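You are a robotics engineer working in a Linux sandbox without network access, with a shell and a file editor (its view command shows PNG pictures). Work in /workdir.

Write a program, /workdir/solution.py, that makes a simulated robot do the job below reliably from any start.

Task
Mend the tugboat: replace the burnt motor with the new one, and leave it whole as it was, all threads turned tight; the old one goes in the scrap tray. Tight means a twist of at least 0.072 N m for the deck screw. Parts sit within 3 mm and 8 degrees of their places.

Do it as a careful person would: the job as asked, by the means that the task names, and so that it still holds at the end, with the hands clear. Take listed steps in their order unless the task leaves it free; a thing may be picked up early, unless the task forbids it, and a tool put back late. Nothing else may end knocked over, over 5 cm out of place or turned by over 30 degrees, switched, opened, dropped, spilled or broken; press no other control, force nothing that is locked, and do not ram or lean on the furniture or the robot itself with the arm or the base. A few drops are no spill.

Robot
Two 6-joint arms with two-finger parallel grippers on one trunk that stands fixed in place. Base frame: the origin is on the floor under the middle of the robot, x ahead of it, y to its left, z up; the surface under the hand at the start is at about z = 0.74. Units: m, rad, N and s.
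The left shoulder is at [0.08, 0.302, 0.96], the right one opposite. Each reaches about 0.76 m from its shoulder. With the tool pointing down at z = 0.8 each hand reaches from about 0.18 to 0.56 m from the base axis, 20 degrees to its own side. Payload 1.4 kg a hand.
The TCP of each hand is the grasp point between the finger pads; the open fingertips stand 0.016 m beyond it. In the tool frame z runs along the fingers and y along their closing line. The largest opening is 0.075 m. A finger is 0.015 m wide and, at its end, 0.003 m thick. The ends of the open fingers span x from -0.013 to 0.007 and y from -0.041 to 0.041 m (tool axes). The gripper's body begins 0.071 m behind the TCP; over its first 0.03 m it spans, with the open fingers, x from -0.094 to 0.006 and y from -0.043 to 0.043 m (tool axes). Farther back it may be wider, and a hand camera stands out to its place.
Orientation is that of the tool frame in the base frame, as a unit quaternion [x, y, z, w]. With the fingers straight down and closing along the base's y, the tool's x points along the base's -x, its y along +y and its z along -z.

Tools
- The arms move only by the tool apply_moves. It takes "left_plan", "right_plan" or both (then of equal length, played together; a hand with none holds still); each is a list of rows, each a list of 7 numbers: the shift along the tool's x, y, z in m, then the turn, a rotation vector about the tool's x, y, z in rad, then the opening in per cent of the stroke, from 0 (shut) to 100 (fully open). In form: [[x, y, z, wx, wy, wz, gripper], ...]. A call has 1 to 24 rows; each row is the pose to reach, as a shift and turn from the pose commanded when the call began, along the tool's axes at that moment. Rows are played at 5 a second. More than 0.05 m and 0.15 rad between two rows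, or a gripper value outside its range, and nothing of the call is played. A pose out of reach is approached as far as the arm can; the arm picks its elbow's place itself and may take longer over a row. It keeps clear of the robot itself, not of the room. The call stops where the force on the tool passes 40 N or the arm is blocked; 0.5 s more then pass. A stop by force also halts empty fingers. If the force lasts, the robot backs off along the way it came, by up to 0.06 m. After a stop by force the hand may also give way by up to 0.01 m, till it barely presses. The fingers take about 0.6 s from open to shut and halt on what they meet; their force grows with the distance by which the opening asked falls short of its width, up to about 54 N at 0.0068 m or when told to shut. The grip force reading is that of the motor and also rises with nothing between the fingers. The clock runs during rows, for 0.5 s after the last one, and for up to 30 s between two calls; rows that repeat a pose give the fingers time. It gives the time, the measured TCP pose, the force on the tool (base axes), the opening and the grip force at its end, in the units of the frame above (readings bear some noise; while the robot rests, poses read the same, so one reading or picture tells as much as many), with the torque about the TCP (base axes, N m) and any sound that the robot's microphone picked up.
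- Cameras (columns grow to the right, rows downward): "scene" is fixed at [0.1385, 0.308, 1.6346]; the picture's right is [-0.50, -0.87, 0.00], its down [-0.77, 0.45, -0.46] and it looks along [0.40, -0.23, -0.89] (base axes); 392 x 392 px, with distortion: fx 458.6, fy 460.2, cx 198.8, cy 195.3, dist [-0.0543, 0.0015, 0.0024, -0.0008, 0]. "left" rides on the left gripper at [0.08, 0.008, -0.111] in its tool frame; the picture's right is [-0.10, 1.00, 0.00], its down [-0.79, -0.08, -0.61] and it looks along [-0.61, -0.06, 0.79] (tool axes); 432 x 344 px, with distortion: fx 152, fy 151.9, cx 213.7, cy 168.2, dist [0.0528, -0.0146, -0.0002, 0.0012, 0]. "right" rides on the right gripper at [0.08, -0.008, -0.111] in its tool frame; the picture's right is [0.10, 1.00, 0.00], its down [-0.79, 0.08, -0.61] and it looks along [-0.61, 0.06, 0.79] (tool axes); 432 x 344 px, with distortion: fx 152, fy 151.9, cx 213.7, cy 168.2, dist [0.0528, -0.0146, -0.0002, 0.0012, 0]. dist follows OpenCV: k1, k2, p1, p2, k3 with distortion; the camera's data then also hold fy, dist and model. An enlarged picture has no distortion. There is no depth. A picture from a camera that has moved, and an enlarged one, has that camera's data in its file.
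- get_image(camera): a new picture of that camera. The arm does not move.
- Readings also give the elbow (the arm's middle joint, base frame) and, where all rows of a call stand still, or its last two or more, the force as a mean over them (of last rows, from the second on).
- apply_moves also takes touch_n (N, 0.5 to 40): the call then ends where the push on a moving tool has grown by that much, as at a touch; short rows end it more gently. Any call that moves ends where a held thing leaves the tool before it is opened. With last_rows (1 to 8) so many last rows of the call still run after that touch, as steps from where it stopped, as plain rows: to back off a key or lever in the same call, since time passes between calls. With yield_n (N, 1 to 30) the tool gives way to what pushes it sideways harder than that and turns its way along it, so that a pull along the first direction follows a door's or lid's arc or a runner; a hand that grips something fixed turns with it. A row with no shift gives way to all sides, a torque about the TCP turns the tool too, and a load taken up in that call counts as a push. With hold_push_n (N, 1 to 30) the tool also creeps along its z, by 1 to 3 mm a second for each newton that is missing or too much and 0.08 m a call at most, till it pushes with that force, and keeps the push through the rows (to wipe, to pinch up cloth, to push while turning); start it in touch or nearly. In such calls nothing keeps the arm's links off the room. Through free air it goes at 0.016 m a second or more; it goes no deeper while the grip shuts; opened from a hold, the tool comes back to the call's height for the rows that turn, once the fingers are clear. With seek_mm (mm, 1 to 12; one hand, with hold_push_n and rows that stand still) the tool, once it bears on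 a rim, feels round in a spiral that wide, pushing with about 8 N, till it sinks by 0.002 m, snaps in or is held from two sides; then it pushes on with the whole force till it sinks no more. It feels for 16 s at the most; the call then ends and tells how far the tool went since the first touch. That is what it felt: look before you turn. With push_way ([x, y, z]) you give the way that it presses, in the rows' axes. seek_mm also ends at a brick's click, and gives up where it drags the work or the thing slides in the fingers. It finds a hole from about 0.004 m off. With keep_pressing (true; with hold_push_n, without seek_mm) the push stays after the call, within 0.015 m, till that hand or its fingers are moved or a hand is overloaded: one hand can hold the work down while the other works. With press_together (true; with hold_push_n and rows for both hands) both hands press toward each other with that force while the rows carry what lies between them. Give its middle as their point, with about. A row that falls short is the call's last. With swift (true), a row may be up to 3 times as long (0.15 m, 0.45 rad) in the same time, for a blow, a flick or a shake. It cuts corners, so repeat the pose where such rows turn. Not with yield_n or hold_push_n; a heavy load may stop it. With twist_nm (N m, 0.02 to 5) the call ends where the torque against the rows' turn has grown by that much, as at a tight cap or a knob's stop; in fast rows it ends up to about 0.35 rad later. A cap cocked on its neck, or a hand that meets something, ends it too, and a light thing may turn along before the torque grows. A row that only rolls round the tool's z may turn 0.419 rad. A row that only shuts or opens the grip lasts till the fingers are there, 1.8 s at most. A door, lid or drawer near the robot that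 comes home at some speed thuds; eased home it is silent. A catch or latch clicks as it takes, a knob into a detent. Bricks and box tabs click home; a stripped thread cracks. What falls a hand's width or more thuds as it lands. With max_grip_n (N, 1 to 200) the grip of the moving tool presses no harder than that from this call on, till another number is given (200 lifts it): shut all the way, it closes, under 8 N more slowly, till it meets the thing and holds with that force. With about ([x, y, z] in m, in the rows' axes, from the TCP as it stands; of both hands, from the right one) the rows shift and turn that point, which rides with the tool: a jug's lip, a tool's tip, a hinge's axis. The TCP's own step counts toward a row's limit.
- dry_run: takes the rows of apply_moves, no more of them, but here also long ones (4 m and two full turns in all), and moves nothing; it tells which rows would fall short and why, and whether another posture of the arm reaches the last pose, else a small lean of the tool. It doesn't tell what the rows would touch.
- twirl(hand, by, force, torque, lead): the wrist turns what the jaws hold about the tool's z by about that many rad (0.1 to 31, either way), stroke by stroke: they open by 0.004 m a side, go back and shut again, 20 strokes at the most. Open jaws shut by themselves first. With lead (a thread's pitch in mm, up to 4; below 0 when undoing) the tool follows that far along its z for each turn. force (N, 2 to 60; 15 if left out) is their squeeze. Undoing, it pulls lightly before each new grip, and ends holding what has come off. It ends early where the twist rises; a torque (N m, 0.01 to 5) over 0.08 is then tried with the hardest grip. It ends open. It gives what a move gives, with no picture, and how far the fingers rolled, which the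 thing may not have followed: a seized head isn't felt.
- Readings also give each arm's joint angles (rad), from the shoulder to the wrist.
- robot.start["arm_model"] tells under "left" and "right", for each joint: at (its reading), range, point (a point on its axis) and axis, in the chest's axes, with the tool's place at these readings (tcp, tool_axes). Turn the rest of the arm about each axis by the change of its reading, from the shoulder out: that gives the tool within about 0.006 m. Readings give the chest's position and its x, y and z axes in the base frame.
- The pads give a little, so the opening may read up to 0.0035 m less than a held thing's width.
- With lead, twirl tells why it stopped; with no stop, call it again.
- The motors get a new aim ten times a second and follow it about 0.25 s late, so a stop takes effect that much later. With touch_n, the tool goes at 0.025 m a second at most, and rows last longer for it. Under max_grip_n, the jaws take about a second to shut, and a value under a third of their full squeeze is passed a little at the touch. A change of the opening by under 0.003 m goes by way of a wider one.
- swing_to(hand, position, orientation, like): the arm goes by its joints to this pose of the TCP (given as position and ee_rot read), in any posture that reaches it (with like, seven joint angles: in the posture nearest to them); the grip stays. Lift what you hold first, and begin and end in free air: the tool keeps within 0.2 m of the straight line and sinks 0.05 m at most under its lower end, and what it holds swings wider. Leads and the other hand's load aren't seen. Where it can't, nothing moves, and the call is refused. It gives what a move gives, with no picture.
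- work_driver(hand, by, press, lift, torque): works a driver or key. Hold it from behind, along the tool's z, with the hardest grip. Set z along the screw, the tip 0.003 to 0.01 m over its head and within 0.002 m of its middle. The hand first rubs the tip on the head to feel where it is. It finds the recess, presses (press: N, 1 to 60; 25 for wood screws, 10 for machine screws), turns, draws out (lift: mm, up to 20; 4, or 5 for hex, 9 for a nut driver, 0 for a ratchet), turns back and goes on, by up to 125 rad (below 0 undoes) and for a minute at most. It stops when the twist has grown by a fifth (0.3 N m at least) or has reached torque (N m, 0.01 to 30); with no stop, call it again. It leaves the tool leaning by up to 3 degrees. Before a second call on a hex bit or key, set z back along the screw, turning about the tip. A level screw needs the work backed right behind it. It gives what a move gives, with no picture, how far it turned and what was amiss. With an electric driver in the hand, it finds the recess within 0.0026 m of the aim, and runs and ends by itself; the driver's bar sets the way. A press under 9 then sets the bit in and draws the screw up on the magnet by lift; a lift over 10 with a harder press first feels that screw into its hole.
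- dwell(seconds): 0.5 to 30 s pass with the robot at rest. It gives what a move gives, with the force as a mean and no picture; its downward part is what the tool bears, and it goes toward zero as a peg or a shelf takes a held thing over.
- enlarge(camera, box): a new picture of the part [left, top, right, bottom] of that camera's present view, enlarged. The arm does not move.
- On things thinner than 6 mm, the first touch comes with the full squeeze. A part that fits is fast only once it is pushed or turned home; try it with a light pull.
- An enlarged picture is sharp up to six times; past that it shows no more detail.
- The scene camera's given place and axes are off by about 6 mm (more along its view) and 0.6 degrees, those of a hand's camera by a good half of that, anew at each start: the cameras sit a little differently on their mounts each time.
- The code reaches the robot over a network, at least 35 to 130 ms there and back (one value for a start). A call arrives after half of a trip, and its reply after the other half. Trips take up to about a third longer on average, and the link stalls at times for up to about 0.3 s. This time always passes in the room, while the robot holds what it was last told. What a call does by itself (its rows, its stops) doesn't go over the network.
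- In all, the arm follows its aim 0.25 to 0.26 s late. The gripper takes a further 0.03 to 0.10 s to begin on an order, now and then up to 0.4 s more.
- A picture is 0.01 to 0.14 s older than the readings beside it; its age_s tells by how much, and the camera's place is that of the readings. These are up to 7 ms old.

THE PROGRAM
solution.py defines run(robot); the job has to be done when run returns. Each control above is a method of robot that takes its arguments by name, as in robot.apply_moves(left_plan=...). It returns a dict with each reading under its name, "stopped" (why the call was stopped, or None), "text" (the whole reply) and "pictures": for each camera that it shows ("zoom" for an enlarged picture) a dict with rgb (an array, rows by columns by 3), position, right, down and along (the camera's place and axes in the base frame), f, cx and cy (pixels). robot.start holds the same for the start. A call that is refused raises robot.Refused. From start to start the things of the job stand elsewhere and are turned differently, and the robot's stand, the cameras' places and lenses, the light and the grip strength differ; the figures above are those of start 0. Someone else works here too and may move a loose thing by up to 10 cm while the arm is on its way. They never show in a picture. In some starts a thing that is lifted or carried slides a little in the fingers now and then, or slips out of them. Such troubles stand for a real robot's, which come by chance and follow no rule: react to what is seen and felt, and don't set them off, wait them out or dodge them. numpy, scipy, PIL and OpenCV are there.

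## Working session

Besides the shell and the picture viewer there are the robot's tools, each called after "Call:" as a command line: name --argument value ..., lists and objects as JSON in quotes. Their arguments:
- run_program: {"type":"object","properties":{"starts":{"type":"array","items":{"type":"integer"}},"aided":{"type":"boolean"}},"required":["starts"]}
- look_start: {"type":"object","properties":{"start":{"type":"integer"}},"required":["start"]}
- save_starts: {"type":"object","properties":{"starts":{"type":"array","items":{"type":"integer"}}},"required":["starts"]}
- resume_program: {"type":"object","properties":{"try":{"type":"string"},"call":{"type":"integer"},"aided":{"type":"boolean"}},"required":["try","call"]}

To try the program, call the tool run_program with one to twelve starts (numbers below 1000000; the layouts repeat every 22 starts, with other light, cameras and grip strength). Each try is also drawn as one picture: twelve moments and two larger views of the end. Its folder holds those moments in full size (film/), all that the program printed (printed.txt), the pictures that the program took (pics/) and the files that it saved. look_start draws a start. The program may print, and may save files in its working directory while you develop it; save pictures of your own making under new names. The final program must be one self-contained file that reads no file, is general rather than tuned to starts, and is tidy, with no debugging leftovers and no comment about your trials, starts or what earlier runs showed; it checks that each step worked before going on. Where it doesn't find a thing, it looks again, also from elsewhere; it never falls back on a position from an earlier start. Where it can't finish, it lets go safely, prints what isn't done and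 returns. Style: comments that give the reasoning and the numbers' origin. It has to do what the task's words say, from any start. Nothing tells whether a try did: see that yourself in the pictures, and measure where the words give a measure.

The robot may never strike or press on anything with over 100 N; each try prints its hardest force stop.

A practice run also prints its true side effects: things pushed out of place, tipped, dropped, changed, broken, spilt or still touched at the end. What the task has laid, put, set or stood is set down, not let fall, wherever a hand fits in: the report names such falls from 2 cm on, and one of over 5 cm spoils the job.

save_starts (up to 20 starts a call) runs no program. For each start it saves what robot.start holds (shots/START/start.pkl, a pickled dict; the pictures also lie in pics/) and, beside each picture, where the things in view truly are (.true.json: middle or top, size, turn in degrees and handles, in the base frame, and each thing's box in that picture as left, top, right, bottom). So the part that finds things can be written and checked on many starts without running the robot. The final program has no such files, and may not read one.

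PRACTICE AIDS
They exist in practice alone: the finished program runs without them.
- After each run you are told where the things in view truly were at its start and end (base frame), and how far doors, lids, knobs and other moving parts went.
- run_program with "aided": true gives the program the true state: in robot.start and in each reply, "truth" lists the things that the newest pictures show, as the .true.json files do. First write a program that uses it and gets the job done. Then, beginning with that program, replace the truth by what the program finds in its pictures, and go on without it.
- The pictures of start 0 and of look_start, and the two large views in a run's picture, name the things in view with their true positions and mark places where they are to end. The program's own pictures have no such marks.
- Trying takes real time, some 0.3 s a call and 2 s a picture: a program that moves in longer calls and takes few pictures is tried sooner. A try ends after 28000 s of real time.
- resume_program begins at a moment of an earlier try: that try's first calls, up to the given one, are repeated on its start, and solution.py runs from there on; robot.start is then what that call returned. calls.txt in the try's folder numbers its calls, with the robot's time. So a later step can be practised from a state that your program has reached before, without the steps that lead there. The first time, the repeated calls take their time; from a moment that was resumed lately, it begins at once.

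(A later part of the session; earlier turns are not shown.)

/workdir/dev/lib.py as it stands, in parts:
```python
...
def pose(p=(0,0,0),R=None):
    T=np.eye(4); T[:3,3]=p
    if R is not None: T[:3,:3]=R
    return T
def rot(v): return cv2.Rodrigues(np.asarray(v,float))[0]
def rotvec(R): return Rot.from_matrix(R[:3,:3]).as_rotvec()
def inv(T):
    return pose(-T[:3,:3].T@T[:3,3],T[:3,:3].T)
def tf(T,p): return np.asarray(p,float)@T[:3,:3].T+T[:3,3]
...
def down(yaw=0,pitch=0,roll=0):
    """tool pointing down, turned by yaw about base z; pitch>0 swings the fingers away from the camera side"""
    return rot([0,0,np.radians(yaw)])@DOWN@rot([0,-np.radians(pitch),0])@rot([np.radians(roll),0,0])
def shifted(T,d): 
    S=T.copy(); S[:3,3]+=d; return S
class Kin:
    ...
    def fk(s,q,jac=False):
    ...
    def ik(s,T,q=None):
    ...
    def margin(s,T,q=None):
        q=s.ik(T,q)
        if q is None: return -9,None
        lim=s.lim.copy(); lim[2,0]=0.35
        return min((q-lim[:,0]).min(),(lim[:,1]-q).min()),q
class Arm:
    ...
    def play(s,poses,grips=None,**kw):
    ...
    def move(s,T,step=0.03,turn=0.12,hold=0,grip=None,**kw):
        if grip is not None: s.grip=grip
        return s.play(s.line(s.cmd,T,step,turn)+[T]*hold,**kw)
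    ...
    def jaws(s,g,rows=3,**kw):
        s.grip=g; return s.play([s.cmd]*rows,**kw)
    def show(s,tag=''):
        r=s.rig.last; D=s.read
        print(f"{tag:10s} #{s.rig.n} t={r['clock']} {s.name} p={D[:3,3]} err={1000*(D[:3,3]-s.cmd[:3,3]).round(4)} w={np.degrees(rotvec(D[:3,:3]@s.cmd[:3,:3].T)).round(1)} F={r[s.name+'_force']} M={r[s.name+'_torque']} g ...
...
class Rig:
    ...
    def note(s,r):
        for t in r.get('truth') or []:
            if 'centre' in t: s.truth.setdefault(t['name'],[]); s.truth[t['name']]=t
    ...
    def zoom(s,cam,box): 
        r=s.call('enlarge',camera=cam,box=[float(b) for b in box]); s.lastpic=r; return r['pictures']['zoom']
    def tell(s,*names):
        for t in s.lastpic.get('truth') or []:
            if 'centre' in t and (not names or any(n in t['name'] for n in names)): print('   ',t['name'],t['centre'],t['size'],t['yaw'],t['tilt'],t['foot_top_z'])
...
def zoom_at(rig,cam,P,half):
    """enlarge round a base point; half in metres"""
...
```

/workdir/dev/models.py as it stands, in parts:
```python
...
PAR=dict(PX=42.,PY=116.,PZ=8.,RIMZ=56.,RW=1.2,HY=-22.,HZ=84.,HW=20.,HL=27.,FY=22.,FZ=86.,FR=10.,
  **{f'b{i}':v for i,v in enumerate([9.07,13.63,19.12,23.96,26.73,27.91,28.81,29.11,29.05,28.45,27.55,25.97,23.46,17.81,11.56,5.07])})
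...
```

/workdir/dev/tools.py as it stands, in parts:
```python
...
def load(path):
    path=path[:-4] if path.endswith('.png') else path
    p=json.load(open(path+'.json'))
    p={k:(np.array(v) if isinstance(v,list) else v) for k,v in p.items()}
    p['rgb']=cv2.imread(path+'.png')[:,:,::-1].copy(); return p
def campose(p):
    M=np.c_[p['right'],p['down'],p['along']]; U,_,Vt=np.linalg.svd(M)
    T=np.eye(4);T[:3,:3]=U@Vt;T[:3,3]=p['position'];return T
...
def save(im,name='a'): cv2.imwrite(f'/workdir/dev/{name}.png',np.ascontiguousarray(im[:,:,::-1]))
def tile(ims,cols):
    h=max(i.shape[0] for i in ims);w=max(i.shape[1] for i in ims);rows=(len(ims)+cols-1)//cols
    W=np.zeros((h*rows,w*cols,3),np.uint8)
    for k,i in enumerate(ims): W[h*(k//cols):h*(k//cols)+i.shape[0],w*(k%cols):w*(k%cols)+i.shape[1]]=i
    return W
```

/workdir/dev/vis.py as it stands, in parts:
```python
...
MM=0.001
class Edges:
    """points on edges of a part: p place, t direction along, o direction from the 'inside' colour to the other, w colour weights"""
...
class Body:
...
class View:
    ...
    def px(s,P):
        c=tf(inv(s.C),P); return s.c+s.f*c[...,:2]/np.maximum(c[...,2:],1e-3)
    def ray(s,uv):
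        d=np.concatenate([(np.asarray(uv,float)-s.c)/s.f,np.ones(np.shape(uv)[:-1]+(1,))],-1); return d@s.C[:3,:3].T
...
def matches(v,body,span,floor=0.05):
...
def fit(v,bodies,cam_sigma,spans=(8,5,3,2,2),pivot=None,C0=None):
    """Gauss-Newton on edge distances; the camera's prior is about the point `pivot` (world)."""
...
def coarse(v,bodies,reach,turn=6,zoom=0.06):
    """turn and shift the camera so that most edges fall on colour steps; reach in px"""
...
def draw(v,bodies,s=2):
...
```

```bash
cd /workdir; cat > dev/t.py <<'EOF'
from shape import *
ims=[]
for s in (0,8,15):
    B,fin,views,am=pickle.load(open(f'/workdir/runs/007_start{s}/out.pkl','rb'))
    print(s)
    for tag,T,q,F,p in views:
        C=campose(p); C[:3,3]-=[*B[:2],0.74]; v=View(p,C)
        bs=[Body(stand,np.eye(4),[0]*6),Body(boat,np.eye(4),[0]*6)]
        sc=coarse(v,bs,min(40,p['f']*0.12))
        fit(v,bs,[.02,.02,.02,.1,.1,.1],pivot=[0,0,0.05])
        T=T.copy();T[:3,3]-=[*B[:2],0.74]
        Tt=v.C@inv(C)@T
        print(f'{str(tag):18s}',[f'{b.good.sum()}/{b.seen}' for b in bs],((Tt[:3,3]-T[:3,3])*1000).round(1),np.degrees(rotvec(Tt[:3,:3]@T[:3,:3].T)).round(2),q.round(2))
    ims+=[f[3]['rgb'] for f in fin[:4]]
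save(tile(ims,4))
EOF
cd dev; time python3 t.py
```

```text
0
(0, 0)             ['120/168', '199/232'] [ 2.5 -3.5  1. ] [ 1.29 -1.32  2.68] [0.3  0.62 1.47 1.05 1.57 0.3 ]
(0, 25)            ['131/168', '196/232'] [ 3.5 -3.7 -2.4] [ 2.41 -1.78  2.01] [0.27 0.99 0.95 1.52 1.48 0.26]
(40, 20)           ['107/160', '209/232'] [ 4.5  0.3 -3.6] [ 2.37 -0.67  2.03] [0.09 0.81 1.29 1.32 1.33 0.75]
(80, 20)           ['103/130', '216/218'] [ 3.1  3.2 -2.1] [1.77 0.12 2.26] [-0.01  0.54  1.74  0.96  1.23  1.36]
(80, 0)            ['81/120', '210/212'] [4.4 3.9 0.8] [ 1.21 -1.04  2.79] [0.14 0.45 1.76 0.95 1.56 1.52]
(0, 0)             ['121/168', '201/232'] [ 3.3 -2.7  1.3] [ 1.3  -1.44  2.89] [0.3  0.64 1.46 1.05 1.56 0.3 ]
(-50, 0)           ['77/140', '205/232'] [-0.8 -3.3  0.8] [ 1.33 -1.72  2.92] [ 0.39  0.63  1.48  1.06  1.56 -0.48]
(-90, 0)           ['95/124', '190/207'] [-3.9 -1.9  1.9] [ 1.1  -1.96  2.95] [ 0.51  0.6   1.53  1.04  1.56 -1.06]
(-90, -20)         ['79/110', '167/196'] [-4.2 -0.1  2.4] [ 1.52 -0.83  3.01] [ 0.37  0.47  1.71  0.86  1.24 -1.18]
(0, 10)            ['103/168', '147/232'] [ 3.7 -4.  -1.3] [ 1.72 -1.86  2.31] [0.33 0.56 1.54 1.21 1.5  0.31]
(0.02, 0, 0)       ['123/168', '189/232'] [ 3.9 -2.3 -1.8] [ 1.94 -1.55  2.57] [0.28 0.83 1.2  1.31 1.51 0.27]
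(-0.02, 0, 0)      ['123/168', '191/232'] [ 3.6 -4.3 -0.9] [ 1.84 -1.66  2.39] [0.28 0.81 1.22 1.3  1.51 0.28]
(0, 0.02, 0)       ['126/168', '195/232'] [ 4.5 -2.1 -1. ] [ 1.87 -1.73  2.58] [0.28 0.81 1.21 1.3  1.52 0.26]
(0, -0.02, 0)      ['122/168', '190/232'] [ 3.4 -4.1 -2.2] [ 1.98 -1.54  2.33] [0.28 0.82 1.2  1.31 1.51 0.28]
(0, 0, 0.02)       ['123/168', '192/232'] [ 3.9 -4.1 -1. ] [ 1.9  -1.65  2.34] [0.28 0.81 1.21 1.31 1.51 0.28]
(0, 0, -0.015)     ['124/168', '189/232'] [ 3.8 -4.  -2. ] [ 1.93 -1.57  2.36] [0.28 0.82 1.21 1.3  1.51 0.28]
8
(0, 0)             ['122/168', '198/232'] [0.9 0.4 2.3] [1.1  0.7  1.19] [0.27 0.84 1.11 1.2  1.56 0.26]
(0, 25)            ['128/168', '198/232'] [ 2.7 -0.7  2.4] [1.42 0.3  1.  ] [0.25 1.08 0.7  1.52 1.53 0.26]
(40, 20)           ['120/168', '192/232'] [ 3.  -0.   1.3] [1.45 0.53 0.9 ] [0.2  1.08 0.74 1.52 1.46 0.41]
(80, 20)           ['109/134', '223/224'] [ 1.8  1.4 -0. ] [1.12 1.38 0.93] [-0.    0.7   1.46  1.06  1.24  1.38]
(80, 0)            ['103/122', '212/214'] [1.6 2.6 0.7] [0.97 1.06 1.27] [0.13 0.62 1.48 1.04 1.56 1.53]
(0, 0)             ['123/168', '198/232'] [1.9 0.8 2.4] [1.09 0.56 1.4 ] [0.27 0.84 1.1  1.2  1.56 0.29]
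(-50, 0)           ['84/143', '205/232'] [-0.7  1.7  1.8] [1.17 0.71 1.4 ] [ 0.35  0.82  1.15  1.18  1.56 -0.5 ]
(-90, 0)           ['104/126', '196/213'] [-1.3  3.7  1.8] [1.31 0.67 1.43] [ 0.46  0.77  1.24  1.15  1.56 -1.09]
(-90, -20)         ['70/112', '172/198'] [-2.6  3.8  1.1] [1.45 1.19 1.26] [ 0.33  0.64  1.44  0.96  1.25 -1.2 ]
(0, 10)            ['103/168', '145/232'] [ 2.5 -1.   2.1] [1.22 0.14 0.93] [0.29 0.74 1.24 1.32 1.51 0.29]
(0.02, 0, 0)       ['125/168', '196/232'] [ 3.  -0.3  2.4] [1.24 0.35 1.17] [0.26 1.08 0.72 1.52 1.52 0.25]
(-0.02, 0, 0)      ['123/168', '195/232'] [ 2.8 -1.4  2.5] [1.23 0.33 1.01] [0.26 1.08 0.72 1.52 1.53 0.25]
(0, 0.02, 0)       ['125/168', '196/232'] [3.4 0.9 2.4] [1.27 0.32 1.19] [0.25 1.07 0.73 1.51 1.53 0.23]
(0, -0.02, 0)      ['124/168', '190/232'] [ 2.6 -1.2  1.4] [1.39 0.47 0.95] [0.26 1.08 0.72 1.52 1.53 0.25]
(0, 0, 0.02)       ['125/168', '194/232'] [ 2.4 -1.3  2. ] [1.32 0.38 0.93] [0.26 1.07 0.72 1.52 1.53 0.25]
(0, 0, -0.015)     ['124/168', '195/232'] [ 2.5 -1.2  1.8] [1.37 0.38 0.95] [0.26 1.07 0.73 1.52 1.53 0.25]
15
(0, 0)             ['120/168', '202/232'] [-2.3  1.7  1.1] [ 1.81 -0.58  1.5 ] [0.27 0.84 1.11 1.19 1.57 0.26]
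(0, 25)            ['125/168', '197/232'] [-0.9  0.1  0.8] [ 2.23 -0.94  1.03] [0.26 1.08 0.71 1.52 1.53 0.26]
(40, 20)           ['122/168', '193/232'] [-0.8  1.3  0. ] [ 2.3  -0.69  1.04] [0.21 1.08 0.73 1.52 1.48 0.37]
(80, 20)           ['128/135', '222/227'] [-1.  -2.1 -0.8] [1.69 0.91 0.89] [-0.    0.7   1.48  1.05  1.23  1.39]
(80, 0)            ['76/124', '216/218'] [-0.5 -1.   0.1] [1.4  0.29 1.43] [0.12 0.63 1.48 1.04 1.55 1.53]
(0, 0)             ['120/168', '200/232'] [-1.5  1.9  0.9] [ 1.86 -0.67  1.63] [0.27 0.83 1.12 1.18 1.56 0.3 ]
(-50, 0)           ['85/145', '193/232'] [-1.4  3.6  1.4] [ 1.72 -1.03  1.59] [ 0.35  0.82  1.15  1.18  1.56 -0.5 ]
(-90, 0)           ['104/128', '196/213'] [0.4 5.2 1.9] [ 1.52 -1.15  1.67] [ 0.46  0.78  1.23  1.15  1.56 -1.09]
(-90, -20)         ['75/112', '169/200'] [-0.8  6.   0.2] [ 1.81 -0.41  1.81] [ 0.33  0.63  1.45  0.94  1.24 -1.19]
(0, 10)            ['104/168', '146/232'] [-1.6  0.2  0.7] [ 2.07 -1.14  0.94] [0.29 0.75 1.24 1.32 1.5  0.29]
(0.02, 0, 0)       ['125/168', '194/232'] [-0.7  1.8  0.5] [ 2.12 -0.77  1.31] [0.26 1.08 0.72 1.52 1.53 0.26]
(-0.02, 0, 0)      ['124/168', '194/232'] [-1.2 -0.4  1.1] [ 2.05 -0.89  1.03] [0.26 1.07 0.73 1.51 1.53 0.26]
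(0, 0.02, 0)       ['126/168', '198/232'] [-0.6  2.   1. ] [ 2.14 -0.95  1.2 ] [0.25 1.08 0.71 1.53 1.53 0.23]
(0, -0.02, 0)      ['124/168', '190/232'] [-1.3  0.5  0.5] [ 2.29 -0.79  0.87] [0.26 1.08 0.73 1.52 1.53 0.26]
(0, 0, 0.02)       ['126/168', '194/232'] [-1.3  0.1  0.9] [ 2.22 -0.9   0.92] [0.26 1.07 0.72 1.52 1.53 0.26]
(0, 0, -0.015)     ['124/168', '192/232'] [-1.2 -0.1  0.2] [ 2.23 -0.81  0.92] [0.25 1.07 0.73 1.51 1.53 0.26]
real	0m8.340s
user	0m8.149s
sys	0m0.274s
```

View /workdir/dev/a.png

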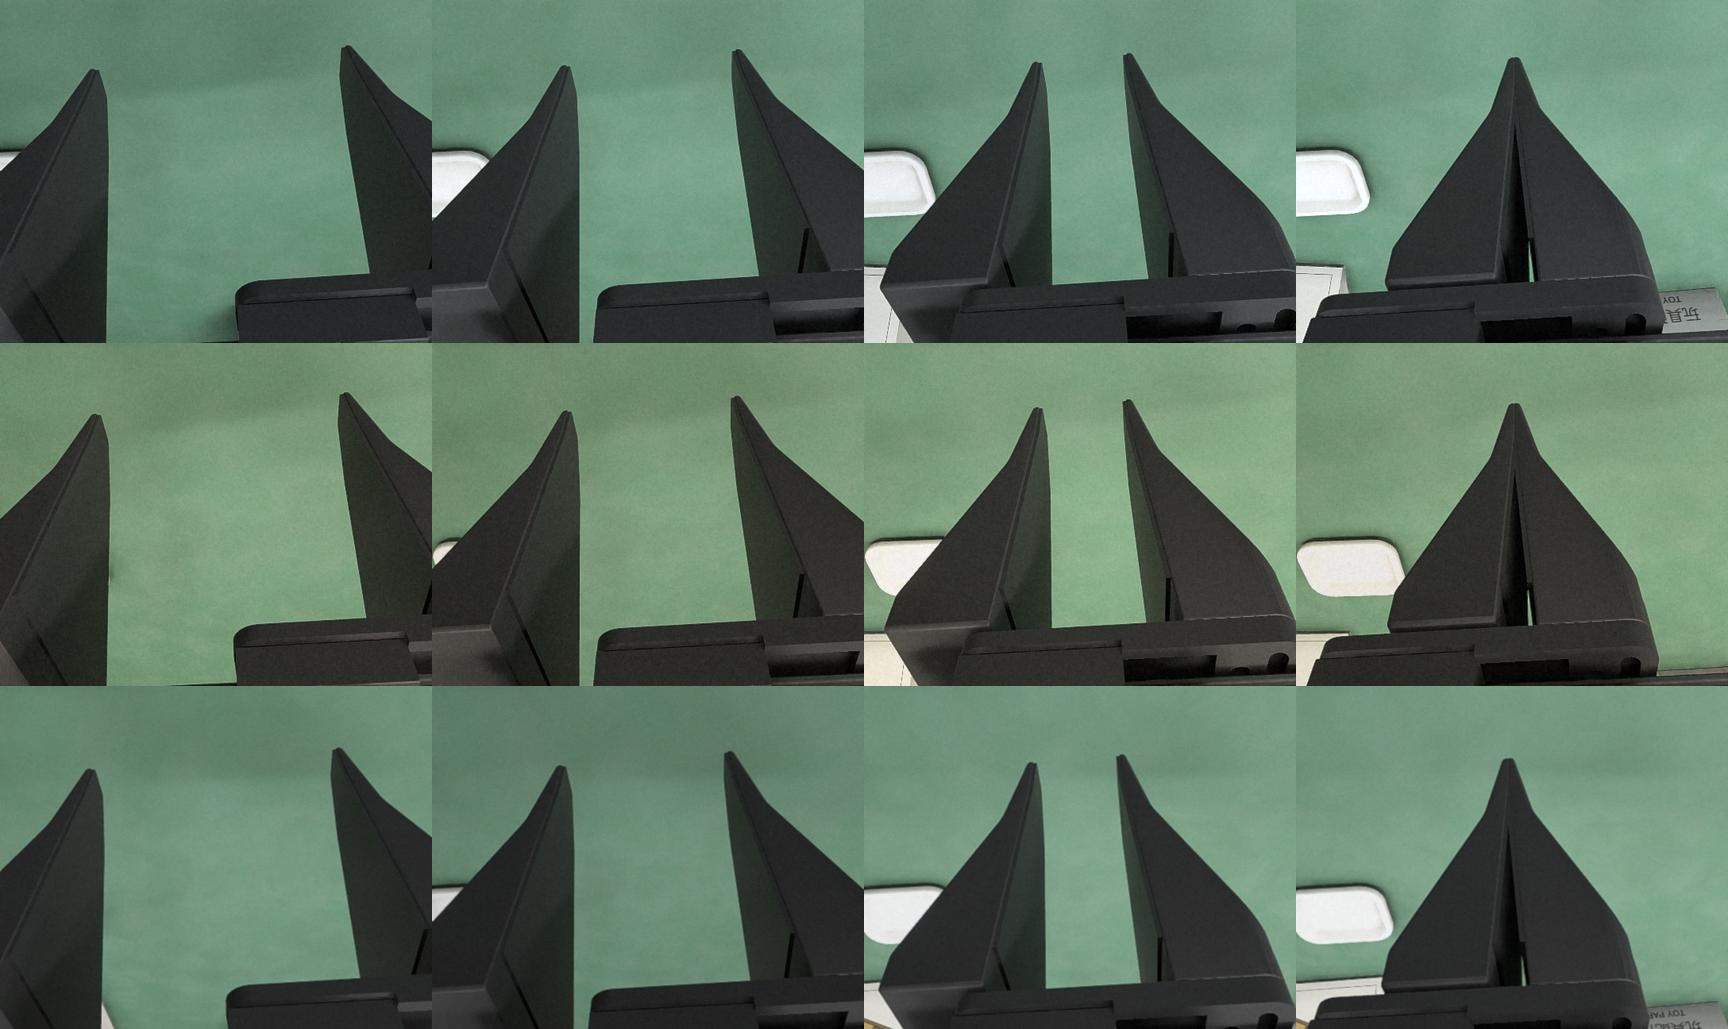

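```bash
cd /workdir; cat >> dev/models.py <<'EOF'
DARK=(-0.4,-0.6,-0.2)
PAR.update(ox0=5.,oa0=2.,oz0=9.,ox1=5.,oa1=5.5,oz1=-10.,ox2=5.,oa2=16.,oz2=-28.,ix0=-7.,ia0=0.,iz0=9.,ix1=-30.,ia1=0.,iz1=-15.)
def fingers(gap):
    def model(eye):
        p=PAR;E=[]
        for s in (1,-1):
            def pt(k,i): return np.array([p[f'{k}x{i}'],s*(gap/2+p[f'{k}a{i}']),p[f'{k}z{i}']])
            def seg(a,b,o,n,t0,t1,tag):
                k=np.linspace(t0,t1,n)[:,None]; return Edges((a+k*(b-a))*MM,(b-a)/np.linalg.norm(b-a),o,DARK,tag)
            E+= [seg(pt('o',0),pt('o',1),(0,s,0),14,0.1,0.9,0),seg(pt('o',1),pt('o',2),(0,s,0),14,0.1,1,1)]
            tip=pt('o',0)*[1,0,1]+[0,s*gap/2,0]
            E.append(seg(tip,pt('o',0),(0,0,1),4,0.3,0.6,2))
            if gap>20:
                E+=[seg(tip,pt('i',0),(0,-s,0),8,0.25,0.85,3),seg(pt('i',0),pt('i',1),(0,-s,0),14,0.15,1,4)]
        return sum(E[1:],E[0])
    return model
EOF
cat > dev/t.py <<'EOF'
from shape import *
sets=[];fix=[]
for s in (0,8,15):
    B,fin,views,am=pickle.load(open(f'/workdir/runs/007_start{s}/out.pkl','rb'))
    for k,(name,T,gap,p) in enumerate(fin):
        C=inv(T)@campose(p); v=View(p,C)
        if k%4==0: print(name,C[:3,3]*1000,rotvec(C))
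        m=v.im.max(2)<95; m=cv2.morphologyEx(m.astype('u1'),cv2.MORPH_OPEN,np.ones((3,3),'u1'))
        if k%4==0:
            r=[]
            for sl in (slice(0,216),slice(216,432)):
                yy,xx=np.nonzero(m[:,sl]); y=yy.min(); r.append(v.ray([xx[yy<=y+1].mean()+sl.start,y]))
            # both tips share x,z ; y=+-(gap/2+1)
            a=np.linalg.lstsq(np.c_[r[1],-r[0]],[0,gap+0.002,0],rcond=None)[0]
            print('   tips',1000*(C[:3,3]+a[0]*r[1]),1000*(C[:3,3]+a[1]*r[0]))
        sets.append((v,[Body(fingers(gap*1000),np.eye(4),[0]*6)],C,gap))
pickle.dump([(s[0].pic,s[2],s[3]) for s in sets],open('fin.pkl','wb'))
save(tile([draw(v,bs,1) for v,bs,C,g in sets[:8]],4))
EOF
cd dev; time python3 t.py
```

```text
left [  80.0154    8.5313 -111.2982] [-0.4968 -0.5464  1.5993]
   tips [10.0666 41.0887 12.6664] [  9.3717 -35.803   12.2721]
right [  81.9804   -7.7479 -110.3445] [-0.5351 -0.4829  1.4141]
   tips [16.3538 36.573   2.2444] [ 28.3455 -37.9069   8.2815]
left [  80.2065    8.3854 -111.1844] [-0.4966 -0.5467  1.6024]
   tips [ 7.7668 40.6644 14.1442] [  7.9265 -36.3352  14.2364]
right [  81.5533   -7.4935 -110.3756] [-0.5337 -0.4835  1.4154]
   tips [32.9874 41.6083 -4.1766] [ 33.4983 -35.1876  -3.9448]
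left [  80.9221    7.6401 -111.5072] [-0.4998 -0.5475  1.602 ]
   tips [ 4.878  37.9923 12.4543] [  4.9205 -39.2077  12.4804]
right [  79.7452   -8.8432 -110.8328] [-0.5331 -0.4834  1.4156]
   tips [ 7.5794 39.5318 11.4158] [ 22.2284 -33.6251  18.6218]
real	0m1.117s
user	0m1.069s
sys	0m0.175s
```

View /workdir/dev/a.png

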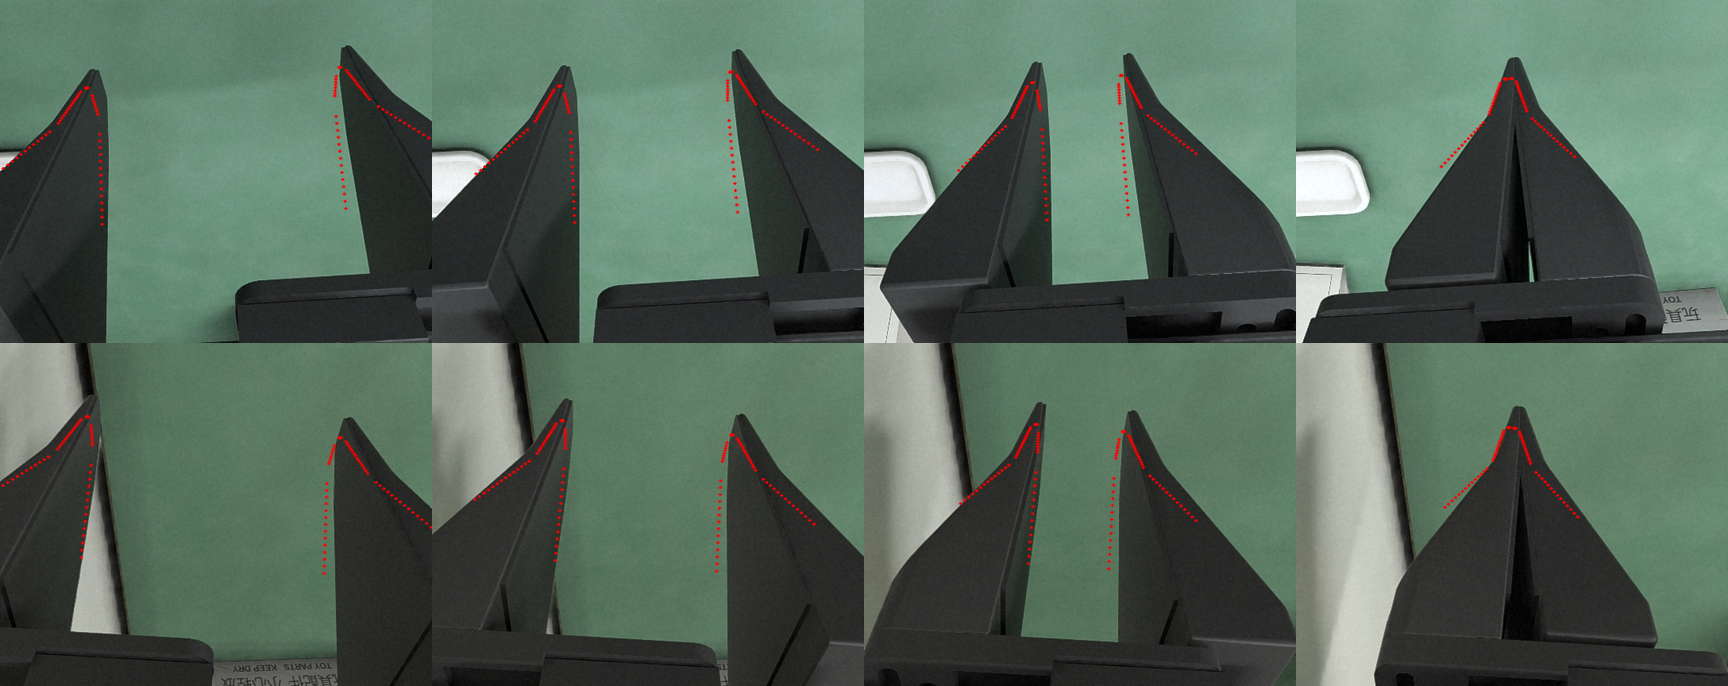

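```bash
cd /workdir; cat > dev/t.py <<'EOF'
from shape import *
D=pickle.load(open('fin.pkl','rb'))
PAR.update(ox0=6.,oa0=2.,oz0=15.5,ox1=6.,oa1=6.,oz1=-6.,ox2=6.,oa2=14.,oz2=-24.,ix0=-6.,ia0=0.,iz0=15.5,ix1=-28.,ia1=0.,iz1=-9.)
names=['oa0','oa1','oz1','ox1','oa2','ox2','ix0','ia0','ix1','ia1']
groups=[[(View(p,C),C,g) for p,C,g in D[i:i+4]] for i in range(0,24,4)]
off=np.zeros((6,6))
def setc(G,x):
    for v,C,g in G: v.C=pose(C[:3,3]+x[:3]*MM,rot(np.radians(x[3:]))@C[:3,:3])
for it,span in enumerate((14,10,6,4,3,2)):
    M=[]
    for G,x in zip(groups,off):
        setc(G,x); m=[]
        for v,C,g in G:
            b=Body(fingers(g*1000),np.eye(4),[0]*6); e,P,u,n,d,w=matches(v,b,span)
            idx=np.linalg.norm(e.p[:,None]-b.model(0).p[None],axis=2).argmin(1)
            m.append((b,idx[w>0],(u+n*d[:,None])[w>0],n[w>0]))
        M.append(m)
    p0=np.array([PAR[n] for n in names]);N=len(names)
    def res(x):
        PAR.update(zip(names,p0+x[:N])); o=x[N:].reshape(6,6); out=[x[:N]*0.1,(o/[2,2,2,.25,.25,.25]).ravel()]
        for G,m,oo in zip(groups,M,o):
            setc(G,oo)
            for (v,C,g),(b,idx,goal,n) in zip(G,m): out.append(((goal-v.px(b.model(0).p[idx]))*n).sum(1))
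        return np.concatenate(out)
    r=least_squares(res,np.r_[np.zeros(N),off.ravel()],loss='soft_l1',f_scale=0.5,max_nfev=8)
    e=res(r.x); off=r.x[N:].reshape(6,6); print(np.median(np.abs(e)).round(3),np.sqrt(np.mean(e**2)).round(3))
print({k:round(float(PAR[k]),2) for k in PAR if k[0] in 'oi'}); print(off.round(2))
for G in groups:
    v,C,g=G[0]; print(v.C[:3,3]*1000,np.degrees(rotvec(v.C)))
save(tile([draw(v,[Body(fingers(g*1000),np.eye(4),[0]*6)],2)[:450] for v,C,g in groups[0][::3]+groups[3][1:3]],2))
EOF
cd dev; time python3 t.py
```

```text
0.591 2.266
0.525 1.073
0.509 0.948
0.506 0.912
0.508 0.904
0.489 0.885
{'ox0': 6.0, 'oa0': 2.67, 'oz0': 15.5, 'ox1': 8.47, 'oa1': 6.23, 'oz1': -14.43, 'ox2': 8.18, 'oa2': 10.47, 'oz2': -24.0, 'ix0': -6.41, 'ia0': -0.05, 'iz0': 15.5, 'ix1': -26.97, 'ia1': 0.48, 'iz1': -9.0}
[[-2.64 -2.25  0.28 -0.28  0.05  0.43]
 [-3.82 -0.04  1.98  0.58  0.    0.34]
 [-0.4  -3.12 -0.76 -0.28 -0.12 -0.29]
 [ 3.1  -0.83 -0.37  0.16 -0.06  0.56]
 [ 2.08 -1.2   0.53 -0.6   0.15 -0.51]
 [ 0.45 -0.13  1.15  0.54 -0.01  0.36]]
[  77.3786    6.2809 -111.0218] [-28.5462 -31.1903  92.1543]
[  78.1557   -7.7877 -108.3637] [-30.1328 -28.1712  81.1665]
[  79.8017    5.2622 -111.9478] [-28.8219 -31.1054  91.6118]
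[  84.6575   -8.3262 -110.7503] [-30.391  -28.0447  81.5745]
[  83.001     6.4391 -110.9735] [-29.0607 -30.6284  91.5274]
[  80.1922   -8.9774 -109.6791] [-30.0524 -28.194   81.2851]
real	0m29.495s
user	0m32.225s
sys	0m0.108s
```

View /workdir/dev/a.png

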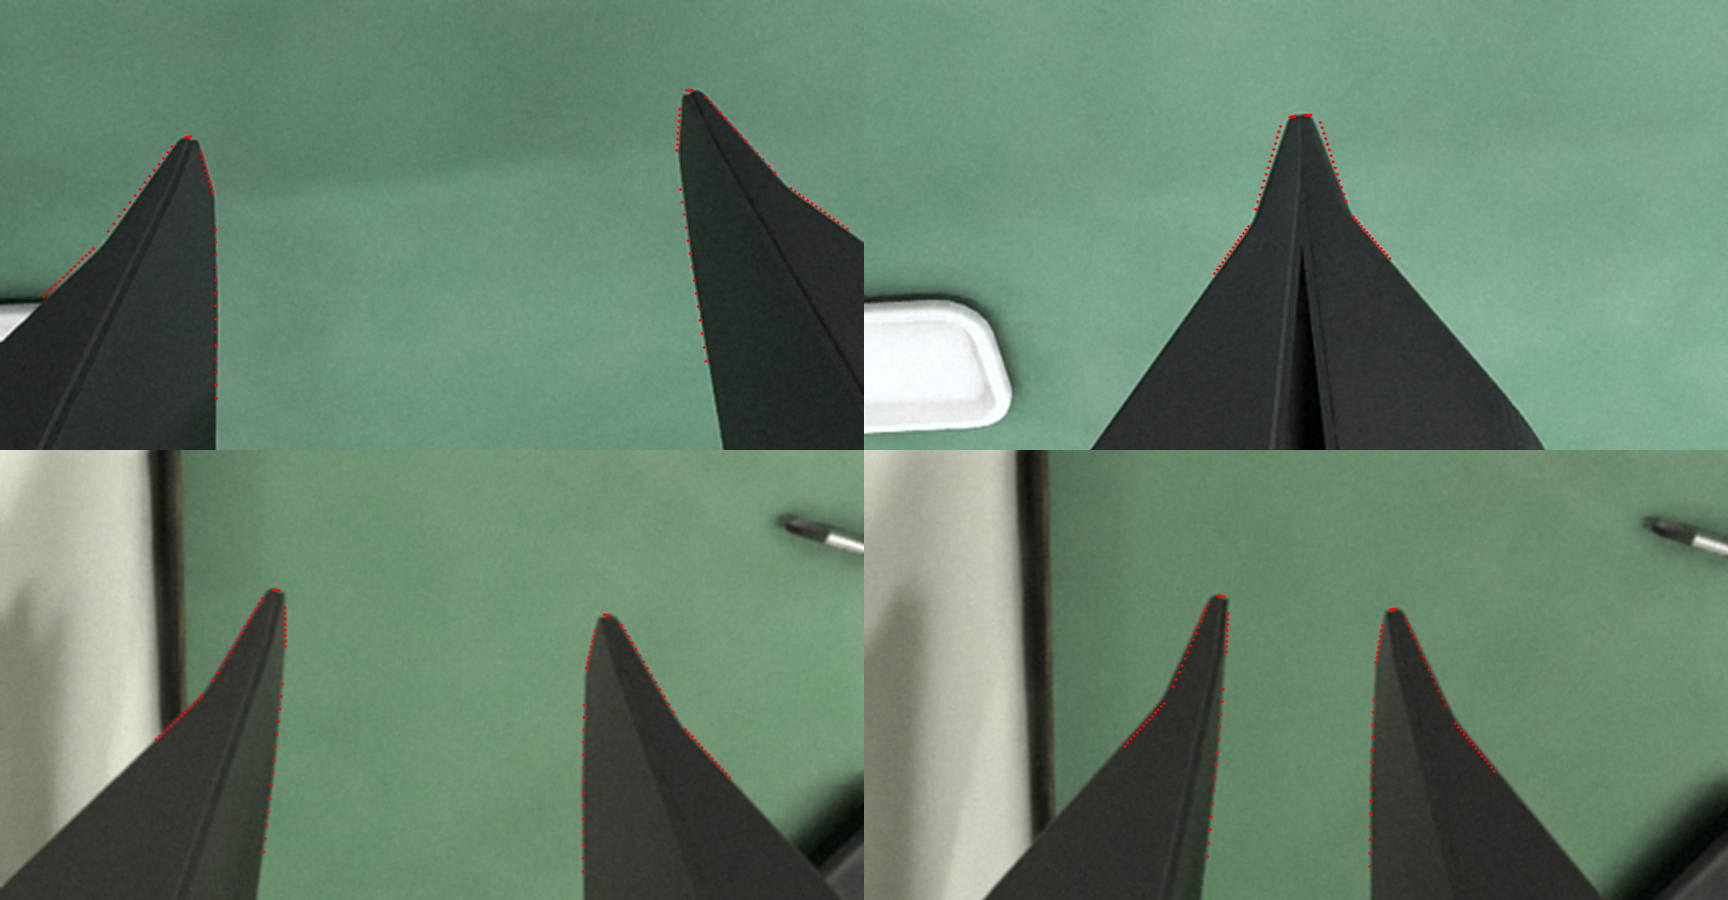

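```bash
cd /workdir; sed -i 's/for p,C,g in D\[i:i+4\]/for p,C,g in D[i:i+3]/; s/^PAR.update(ox0.*/PAR.update(ox0=6.,oa0=2.67,oz0=15.5,ox1=8.,oa1=6.2,oz1=-14.,ox2=8.,oa2=10.5,oz2=-24.,ix0=-6.4,ia0=0.,iz0=15.5,ix1=-27.,ia1=0.5,iz1=-9.)/; s/(14,10,6,4,3,2)/(14,8,4,3)/' dev/t.py; cat >> dev/t.py <<'EOF'
for G in groups:
  for v,C,g in G:
    b=Body(fingers(g*1000),np.eye(4),[0]*6); e,P,u,n,d,w=matches(v,b,4)
    print(g,[[round(float(np.median(d[(e.tag==t)&(np.sign(e.p[:,1])==s)&(w>0)])),1) for t in range(5)] for s in (1,-1)])
EOF
cd dev; python3 t.py 2>&1 | grep -v Warn
```

```text
  return _methods._mean(a, axis=axis, dtype=dtype,
  ret = ret.dtype.type(ret / rcount)
0.603 3.265
0.309 0.843
0.221 0.444
0.208 0.438
{'ox0': 6.0, 'oa0': 2.81, 'oz0': 15.5, 'ox1': 5.96, 'oa1': 7.62, 'oz1': -11.34, 'ox2': 6.03, 'oa2': 12.84, 'oz2': -24.0, 'ix0': -6.42, 'ia0': 0.03, 'iz0': 15.5, 'ix1': -26.87, 'ia1': 0.52, 'iz1': -9.0}
[[-2.66 -0.88 -0.16  0.04  0.13  0.83]
 [-3.89 -0.8   1.56  0.3   0.12  0.24]
 [-0.24 -2.32 -0.97 -0.01 -0.12 -0.17]
 [ 3.7  -1.61 -0.21 -0.1  -0.25  0.46]
 [ 2.39  0.    0.41 -0.25  0.08 -0.25]
 [ 0.63 -1.21  0.96  0.19 -0.02  0.18]]
[  77.357     7.6495 -111.4629] [-28.1527 -31.5126  92.4375]
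[  78.0857   -8.5492 -108.7836] [-30.2872 -27.8611  81.181 ]
[  79.9676    6.0621 -112.1586] [-28.598  -31.3521  91.6376]
[  85.2505   -9.0996 -110.5816] [-30.7584 -27.9851  81.5111]
[  83.3075    7.6429 -111.1   ] [-28.8055 -31.0359  91.647 ]
[  80.3782  -10.0527 -109.8755] [-30.3801 -27.9043  81.221 ]
0.0749 [[0.1, -0.2, -2.1, -1.2, -0.6], [-0.6, -0.8, -0.5, 0.2, 0.1]]
0.0502 [[0.1, 0.2, -0.1, 0.1, 0.6], [0.3, 0.3, 0.8, 0.1, -0.1]]
0.0251 [[-0.0, 0.2, 0.2, 0.1, 0.9], [0.2, -0.0, 0.2, -0.2, -0.2]]
0.0749 [[-0.1, -0.1, -0.7, -0.3, -0.0], [-0.3, -0.2, 4.3, 0.4, -0.1]]
0.0498 [[0.1, 0.1, -0.2, -0.2, 0.1], [0.0, 0.2, 0.1, -0.1, -0.0]]
0.0248 [[0.1, 0.1, 0.3, -0.0, 0.2], [0.2, 0.1, 0.4, -0.7, -0.0]]
0.075 [[-0.2, -0.1, 0.3, 0.3, 0.2], [0.1, 0.1, -0.4, -0.1, -0.0]]
0.0499 [[0.2, 0.2, 0.1, -0.2, -0.2], [0.1, 0.1, -0.2, -0.1, 0.2]]
0.0251 [[-0.1, -0.2, 0.2, -0.2, 0.2], [-0.1, -0.2, -0.0, 0.2, 0.5]]
0.0748 [[0.7, 0.9, 0.3, -0.1, -0.3], [0.1, 0.3, 1.0, 0.1, 0.0]]
0.0499 [[-0.4, -0.4, -0.3, 0.2, 0.5], [-0.3, -0.2, 0.4, 0.0, -0.0]]
0.0249 [[-0.1, -0.1, 0.1, 0.0, 0.2], [-0.1, -0.2, 0.3, -0.7, -0.0]]
0.0752 [[-0.0, 0.0, -0.0, 0.0, 0.0], [-0.1, -0.2, -0.0, 0.2, 0.1]]
0.05 [[-0.3, -0.3, -0.1, 0.1, 0.3], [0.2, 0.1, -0.2, -0.3, -0.4]]
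0.0248 [[0.6, 0.3, -0.2, -1.0, -0.3], [0.1, 0.0, 0.0, -0.1, -0.1]]
0.0748 [[-0.0, 0.1, 0.5, 0.5, 0.2], [0.1, 0.1, nan, 1.9, -0.4]]
0.0496 [[0.3, 0.3, -0.2, -0.5, -0.6], [-0.3, -0.1, -0.2, 0.1, 0.2]]
0.0248 [[-0.3, -0.4, -0.1, 0.1, 0.2], [0.0, 0.0, 0.0, -0.6, 0.2]]
```

```bash
cd /workdir; sed -i 's/^PAR.update(ox0.*/PAR.update(ox0=6.,oa0=2.8,oz0=15.5,ox1=6.,oa1=7.62,oz1=-11.34,ox2=6.,oa2=12.84,oz2=-24.,ix0=-6.4,ia0=0.,iz0=15.5,ix1=-26.9,ia1=0.5,iz1=-9.)/' dev/models.py
cat > dev/hand.py <<'EOF'
from lib import *
from vis import *
from models import *
def campose(p):
    M=np.c_[p['right'],p['down'],p['along']]; U,_,Vt=np.linalg.svd(M); return pose(p['position'],U@Vt)
def gap6(A,B):
    """from pose A to pose B: shift and turn in world axes"""
    return np.r_[B[:3,3]-A[:3,3],rotvec(B[:3,:3]@A[:3,:3].T)]
def nudged(T,e): return pose(T[:3,3]+e[:3],rot(e[3:])@T[:3,:3])
def fmt(e): return f"({e[0]*1e3:.1f} {e[1]*1e3:.1f} {e[2]*1e3:.1f} | {np.degrees(e[3]):.1f} {np.degrees(e[4]):.1f} {np.degrees(e[5]):.1f})"
def mm(*p): return np.array(p,float)*MM
def tip_pose(p,R,pt=(0,0,15.5)):
    """tool pose that puts the tool point pt (mm) at p (mm)"""
    return pose((np.array(p,float)-R@np.array(pt,float))*MM,R)
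class Hand(Arm):
    def __init__(s,rig,name):
        super().__init__(rig,name)
        s.x=np.zeros(12); s.P=np.diag(np.r_[[.008,.008,.003],[.002,.002,.012],[.012,.012,.015,.025,.025,.03]]**2); s.qlast=s.q
        p=rig.robot.start['pictures'].get(name)
        if p: s.eye=inv(s.read)@campose(p); s.lens=p
    def H(s,q):
        T,J,_=s.kin.fk(q,True); r=T[:3,3]-s.rig.S[:3,3]
        B=np.eye(6); B[:3,3:]=np.cross(np.eye(3),r).T
        return np.c_[B,J]
    @property
    def true(s): return inv(s.rig.S)@nudged(s.read,s.H(s.q)@s.x)
    def to_read(s,T):
        T=s.rig.S@T; A=T;q=s.q
        for _ in range(2):
            qq=s.kin.ik(A,q); q=q if qq is None else qq
            A=nudged(T,-s.H(q)@s.x)
        return A
    def reach(s,T): return s.kin.margin(s.to_read(T),s.q)[0]
    def learn(s,T,sd):
        q=s.q; s.P[6:,6:]+=np.diag(np.array([.003,.002,.002,.003,.003,.004])**2+(0.01*(q-s.qlast))**2); s.qlast=q
        H=s.H(q); y=gap6(s.rig.S@s.true,s.rig.S@T)
        K=s.P@H.T@np.linalg.inv(H@s.P@H.T+np.diag(sd**2))
        s.x+=K@y; s.P-=K@H@s.P
        return y
    def calibrate(s):
        V=[]
        for g in (33,100):
            s.jaws(g,rows=5); gap=(s.gap/MM+0.75*g)/2
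            p=s.rig.zoom(s.name,[144,128,284,240]); V.append((View(p,s.eye),Body(fingers(gap),np.eye(4),[0]*6)))
        C0=s.eye.copy()
        coarse(V[0][0],[V[0][1]],16,0,0); C=V[0][0].C; t=mm(0,0,10)
        C=pose(t+C0[:3,:3]@C[:3,:3].T@(C[:3,3]-t),C0[:3,:3])
        from scipy.optimize import least_squares
        x=gap6(C0,C)
        for span in (8,4,3):
            M=[]
            for v,b in V:
                v.C=nudged(C0,x); e,P,u,n,d,w=matches(v,b,span); M.append((v,P[w>0],(u+n*d[:,None])[w>0],n[w>0]))
            def res(x):
                out=[x/[.002,.002,.002,.004,.004,.004]]
                for v,P,goal,n in M: v.C=nudged(C0,x); out.append(((goal-v.px(P))*n).sum(1))
                return np.concatenate(out)
            r=least_squares(res,x,loss='cauchy',f_scale=0.6,x_scale=1e-3); x=r.x
        s.eye=nudged(C0,x); print(s.name,'eye',fmt(x),len(r.fun),np.median(np.abs(r.fun)).round(2))
    def shot(s,P,margin=6,least=36):
        """enlarged picture that holds the world points P"""
        C=s.true@s.eye; c=tf(inv(C),np.atleast_2d(P)); c=c[c[:,2]>0.03]; L=s.lens
        u=np.clip([L['cx'],L['cy']]+L['f']*c[:,:2]/c[:,2:],0,[432,344]); lo,hi=u.min(0)-margin,u.max(0)+margin
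        h=np.array([432,344.]); h=h*min(0.5,max(((hi-lo)/2/h).max(),least/432)); m=np.clip((lo+hi)/2,h,[432,344]-h)
        return View(s.rig.zoom(s.name,[*(m-h),*(m+h)]),C)
    def look(s,bodies=None,wide=False,P=None,quiet=False):
        g=s.rig
        if P is None: P=[[x*.042,y*.116,.008] for x in (-1,1) for y in (-1,1)]+[[0,-.089,.056],[0,.089,.056]]
        v=s.shot(P,14 if wide else 5); C=v.C.copy()
        bs=[Body(stand,np.eye(4),[0]*6)]+(g.bodies() if bodies is None else bodies)
        if wide: coarse(v,bs,min(45,v.f*0.13))
        else: coarse(v,bs,10,0,0)
        fit(v,bs,[.01,.01,.01,.05,.05,.05],pivot=s.true[:3,3],C0=C)
        y=s.learn(v.C@inv(s.eye),np.hypot(v.sd,[1e-4]*3+[1e-3]*3))
        if not quiet: print(f'  look #{g.n}',s.name,[f'{b.good.sum()}/{b.seen}' for b in bs],'innov',fmt(y),*[fmt(gap6(np.eye(4),b.T)) for b in bs[1:]])
        v.bodies=bs; g.views.append(v)
        return v
    def goto(s,T,**kw): return s.move(s.to_read(T),**kw)
    def fine(s,T,tol=0.0004,tries=6,verbose=False,axes=(1,1,1,1,1,1)):
        for k in range(tries):
            e=gap6(s.true,T)*axes
            if verbose: print('   fine',fmt(e))
            if np.abs(e[:3]).max()<tol and np.abs(e[3:]).max()<0.012: break
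            R=s.rig.S[:3,:3]
            s.play([nudged(s.cmd,np.r_[R@e[:3],R@e[3:]])]*3)
        return gap6(s.true,T)
class World(Rig):
    def __init__(s,robot,S=None):
        s.robot=robot;s.last=robot.start;s.n=0;s.truth={};s.views=[]
        s.note(robot.start)
        s.S=S if S is not None else pose(np.r_[s.truth['tugboat hull']['centre'][:2],0.74])
        s.L=Hand(s,'left');s.R=Hand(s,'right')
        s.hull=np.eye(4); s.model=boat
    def bodies(s): return [Body(s.model,s.hull,[.001,.001,.0002,.002,.002,.015])]
    def dump(s,name='state.pkl'):
        import pickle
        pickle.dump(dict(S=s.S,n=s.n,hull=s.hull,truth=s.truth,start=s.start0 if hasattr(s,'start0') else s.robot.start,**{a.name:{k:v for k,v in a.__dict__.items() if k!='rig'} for a in (s.L,s.R)}),open(name,'wb'))
        print('DUMP',name,'at call',s.n)
    def saveviews(s):
        import pickle
        pickle.dump([(v.pic,v.C,[b.T for b in getattr(v,'bodies',[])]) for v in s.views],open('views.pkl','wb'))
        for k,v in enumerate(s.views): cv2.imwrite(f'v{k:03d}.png',draw(v,getattr(v,'bodies',[]),1.5)[:,:,::-1])
def resume(robot,path):
    import pickle
    d=pickle.load(open(path,'rb')); g=World.__new__(World); g.robot=robot; g.last=robot.start if 'left_position' in robot.start else None
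    g.S=d['S'];g.n=d['n'];g.hull=d['hull'];g.truth=d['truth'];g.views=[];g.start0=d['start'];g.model=boat
    robot.start.setdefault('pictures',{}).update(d['start']['pictures'])
    for n,k in (('left','L'),('right','R')):
        a=Hand.__new__(Hand);a.__dict__.update(d[n]);a.rig=g;setattr(g,k,a)
    return g
def leaning(az,lean,roll=0):
    """fingers point toward azimuth az, leaning from the vertical by lean; roll 0 has the camera underneath"""
    return down(az,lean)@rot([0,0,np.radians(roll)])
EOF
cat > dev/t.py <<'EOF'
from hand import *
import pickle
d=pickle.load(open('/workdir/shots/0/start.pkl','rb'))
K=Kin(d['arm_model']['right'])
B=[(.415,.176),(.565,.176),(.515,.176),(.515,.026),(.465,.026)]
for az in (45,60,75,90):
  for lean in (45,60):
    for roll in (0,90,-90):
        o=[]
        for b in B:
            T=shifted(tip_pose((0,-60,52),leaning(az,lean,roll)),[*b,.74]); m,q=K.margin(T,[0.8,0.8,1.2,0.3,1.57,np.radians(roll)*-1]); o.append(round(float(m),2))
        print(az,lean,roll,o,tf(T,[.09,0,-.125])-[*b,.74])
EOF
cd dev; python3 t.py
```

```text
45 45 0 [1.33, 0.56, 0.92, 1.24, 1.02] [-0.1153 -0.1752  0.0877]
45 45 90 [-2.65, -2.8, -2.76, -2.97, -2.94] [-0.1339 -0.0666  0.1513]
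45 45 -90 [0.64, 0.46, 0.51, 0.32, 0.38] [-0.0066 -0.1939  0.1513]
45 60 0 [0.91, 1.02, 1.1, 0.9, 0.77] [-0.1179 -0.1779  0.0443]
45 60 90 [-2.65, -2.76, -2.73, -2.9, -2.87] [-0.1497 -0.0824  0.1222]
45 60 -90 [0.6, 0.47, 0.51, 0.36, 0.4] [-0.0224 -0.2097  0.1222]
60 45 0 [1.32, 0.45, 0.86, 1.11, 1.09] [-0.0815 -0.2012  0.0877]
60 45 90 [0.73, 0.56, 0.83, 1.03, 1.04] [-0.1276 -0.101   0.1513]
60 45 -90 [-2.56, -2.39, -2.44, -2.22, -2.27] [ 0.0283 -0.191   0.1513]
60 60 0 [0.93, 0.94, 1.14, 0.96, 0.86] [-0.0833 -0.2043  0.0443]
60 60 90 [0.68, 0.78, 0.75, 0.87, 0.89] [-0.1388 -0.1204  0.1222]
60 60 -90 [-2.58, -2.45, -2.49, -2.31, -2.35] [ 0.0171 -0.2104  0.1222]
75 45 0 [1.17, -0.02, 0.71, 0.93, 0.96] [-0.0422 -0.2174  0.0877]
75 45 90 [0.98, -9.0, 0.65, 0.88, 0.9] [-0.1126 -0.1327  0.1513]
75 45 -90 [-2.3, -2.12, -2.17, -1.9, -1.95] [ 0.0612 -0.1793  0.1513]
75 60 0 [1.04, 0.72, 0.93, 0.72, 0.75] [-0.0431 -0.221   0.0443]
75 60 90 [0.88, 0.52, 0.86, 0.66, 0.68] [-0.1184 -0.1542  0.1222]
75 60 -90 [-2.38, -2.23, -2.27, -2.01, -2.05] [ 0.0554 -0.2008  0.1222]
90 45 0 [0.98, -9.0, 0.37, 0.81, 0.82] [ 0.     -0.223   0.0877]
90 45 90 [0.92, -9.0, -9.0, 0.65, 0.79] [-0.09   -0.1593  0.1513]
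90 45 -90 [-2.0, -1.8, -1.86, -1.52, -1.58] [ 0.09   -0.1593  0.1513]
90 60 0 [0.79, 0.19, 0.71, 0.55, 0.57] [ 0.     -0.2267  0.0443]
90 60 90 [0.72, -9.0, 0.45, 0.53, 0.54] [-0.09   -0.1817  0.1222]
90 60 -90 [-2.11, -1.92, -1.98, -1.57, -1.62] [ 0.09   -0.1817  0.1222]
```

```bash
cd /workdir; cat > solution.py <<'EOF'
import sys; sys.path.insert(0,'/workdir/dev')
from hand import *
def run(robot):
    g=World(robot); L,R=g.L,g.R
    L.goto(pose(mm(-60,170,190),down())); 
    R.goto(pose(mm(-120,-220,190),down()))
    L.calibrate(); R.calibrate()
    Rr=leaning(60,55,90)
    R.goto(tip_pose((-30,-110,130),Rr),grip=0,hold=3,max_grip_n=10); R.look(wide=True)
    T=tip_pose((0,-62,52),Rr)
    R.goto(shifted(T,mm(0,0,20)),hold=3); R.look(); R.fine(shifted(T,mm(0,0,8)),verbose=True); R.look()
    Rl=down(90,-20)
    L.goto(tip_pose((0,10,140),Rl),hold=3,grip=75); L.look(wide=True)
    g.dump('s1.pkl')
    R.fine(shifted(T,mm(0,0,3)),verbose=True); R.look()
    way=R.cmd[:3,:3].T@[0,0,-1]
    r=R.play([R.cmd]*10,hold_push_n=12,push_way=list(way),keep_pressing=True); R.show('press'); print(fmt(gap6(R.true,T)))
    R.look()
    W=tip_pose((0,-22,68),Rl)
    L.goto(shifted(W,mm(0,0,25)),hold=3); L.show(); L.look(); L.fine(shifted(W,mm(0,0,25)),verbose=True)
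    L.goto(W,step=0.006,hold=3); L.fine(W,verbose=True); L.look()
    L.jaws(0,max_grip_n=25); L.show('grip'); L.look()
    g.dump('s2.pkl')
    A=L.cmd
    for k in range(1,6):
        L.move(shifted(A,[0,0,0.004*k]),step=0.001,hold=2); L.show('lift'); R.show(); print(fmt(gap6(W,L.true)))
        L.look(); g.tell('hull','wheel')
    zoom_at(g,'scene',g.S[:3,3]+[0,0,0.1],0.2)
    R.look()
    g.dump('s3.pkl')
    g.saveviews()
EOF
```

```text
(no output)
```

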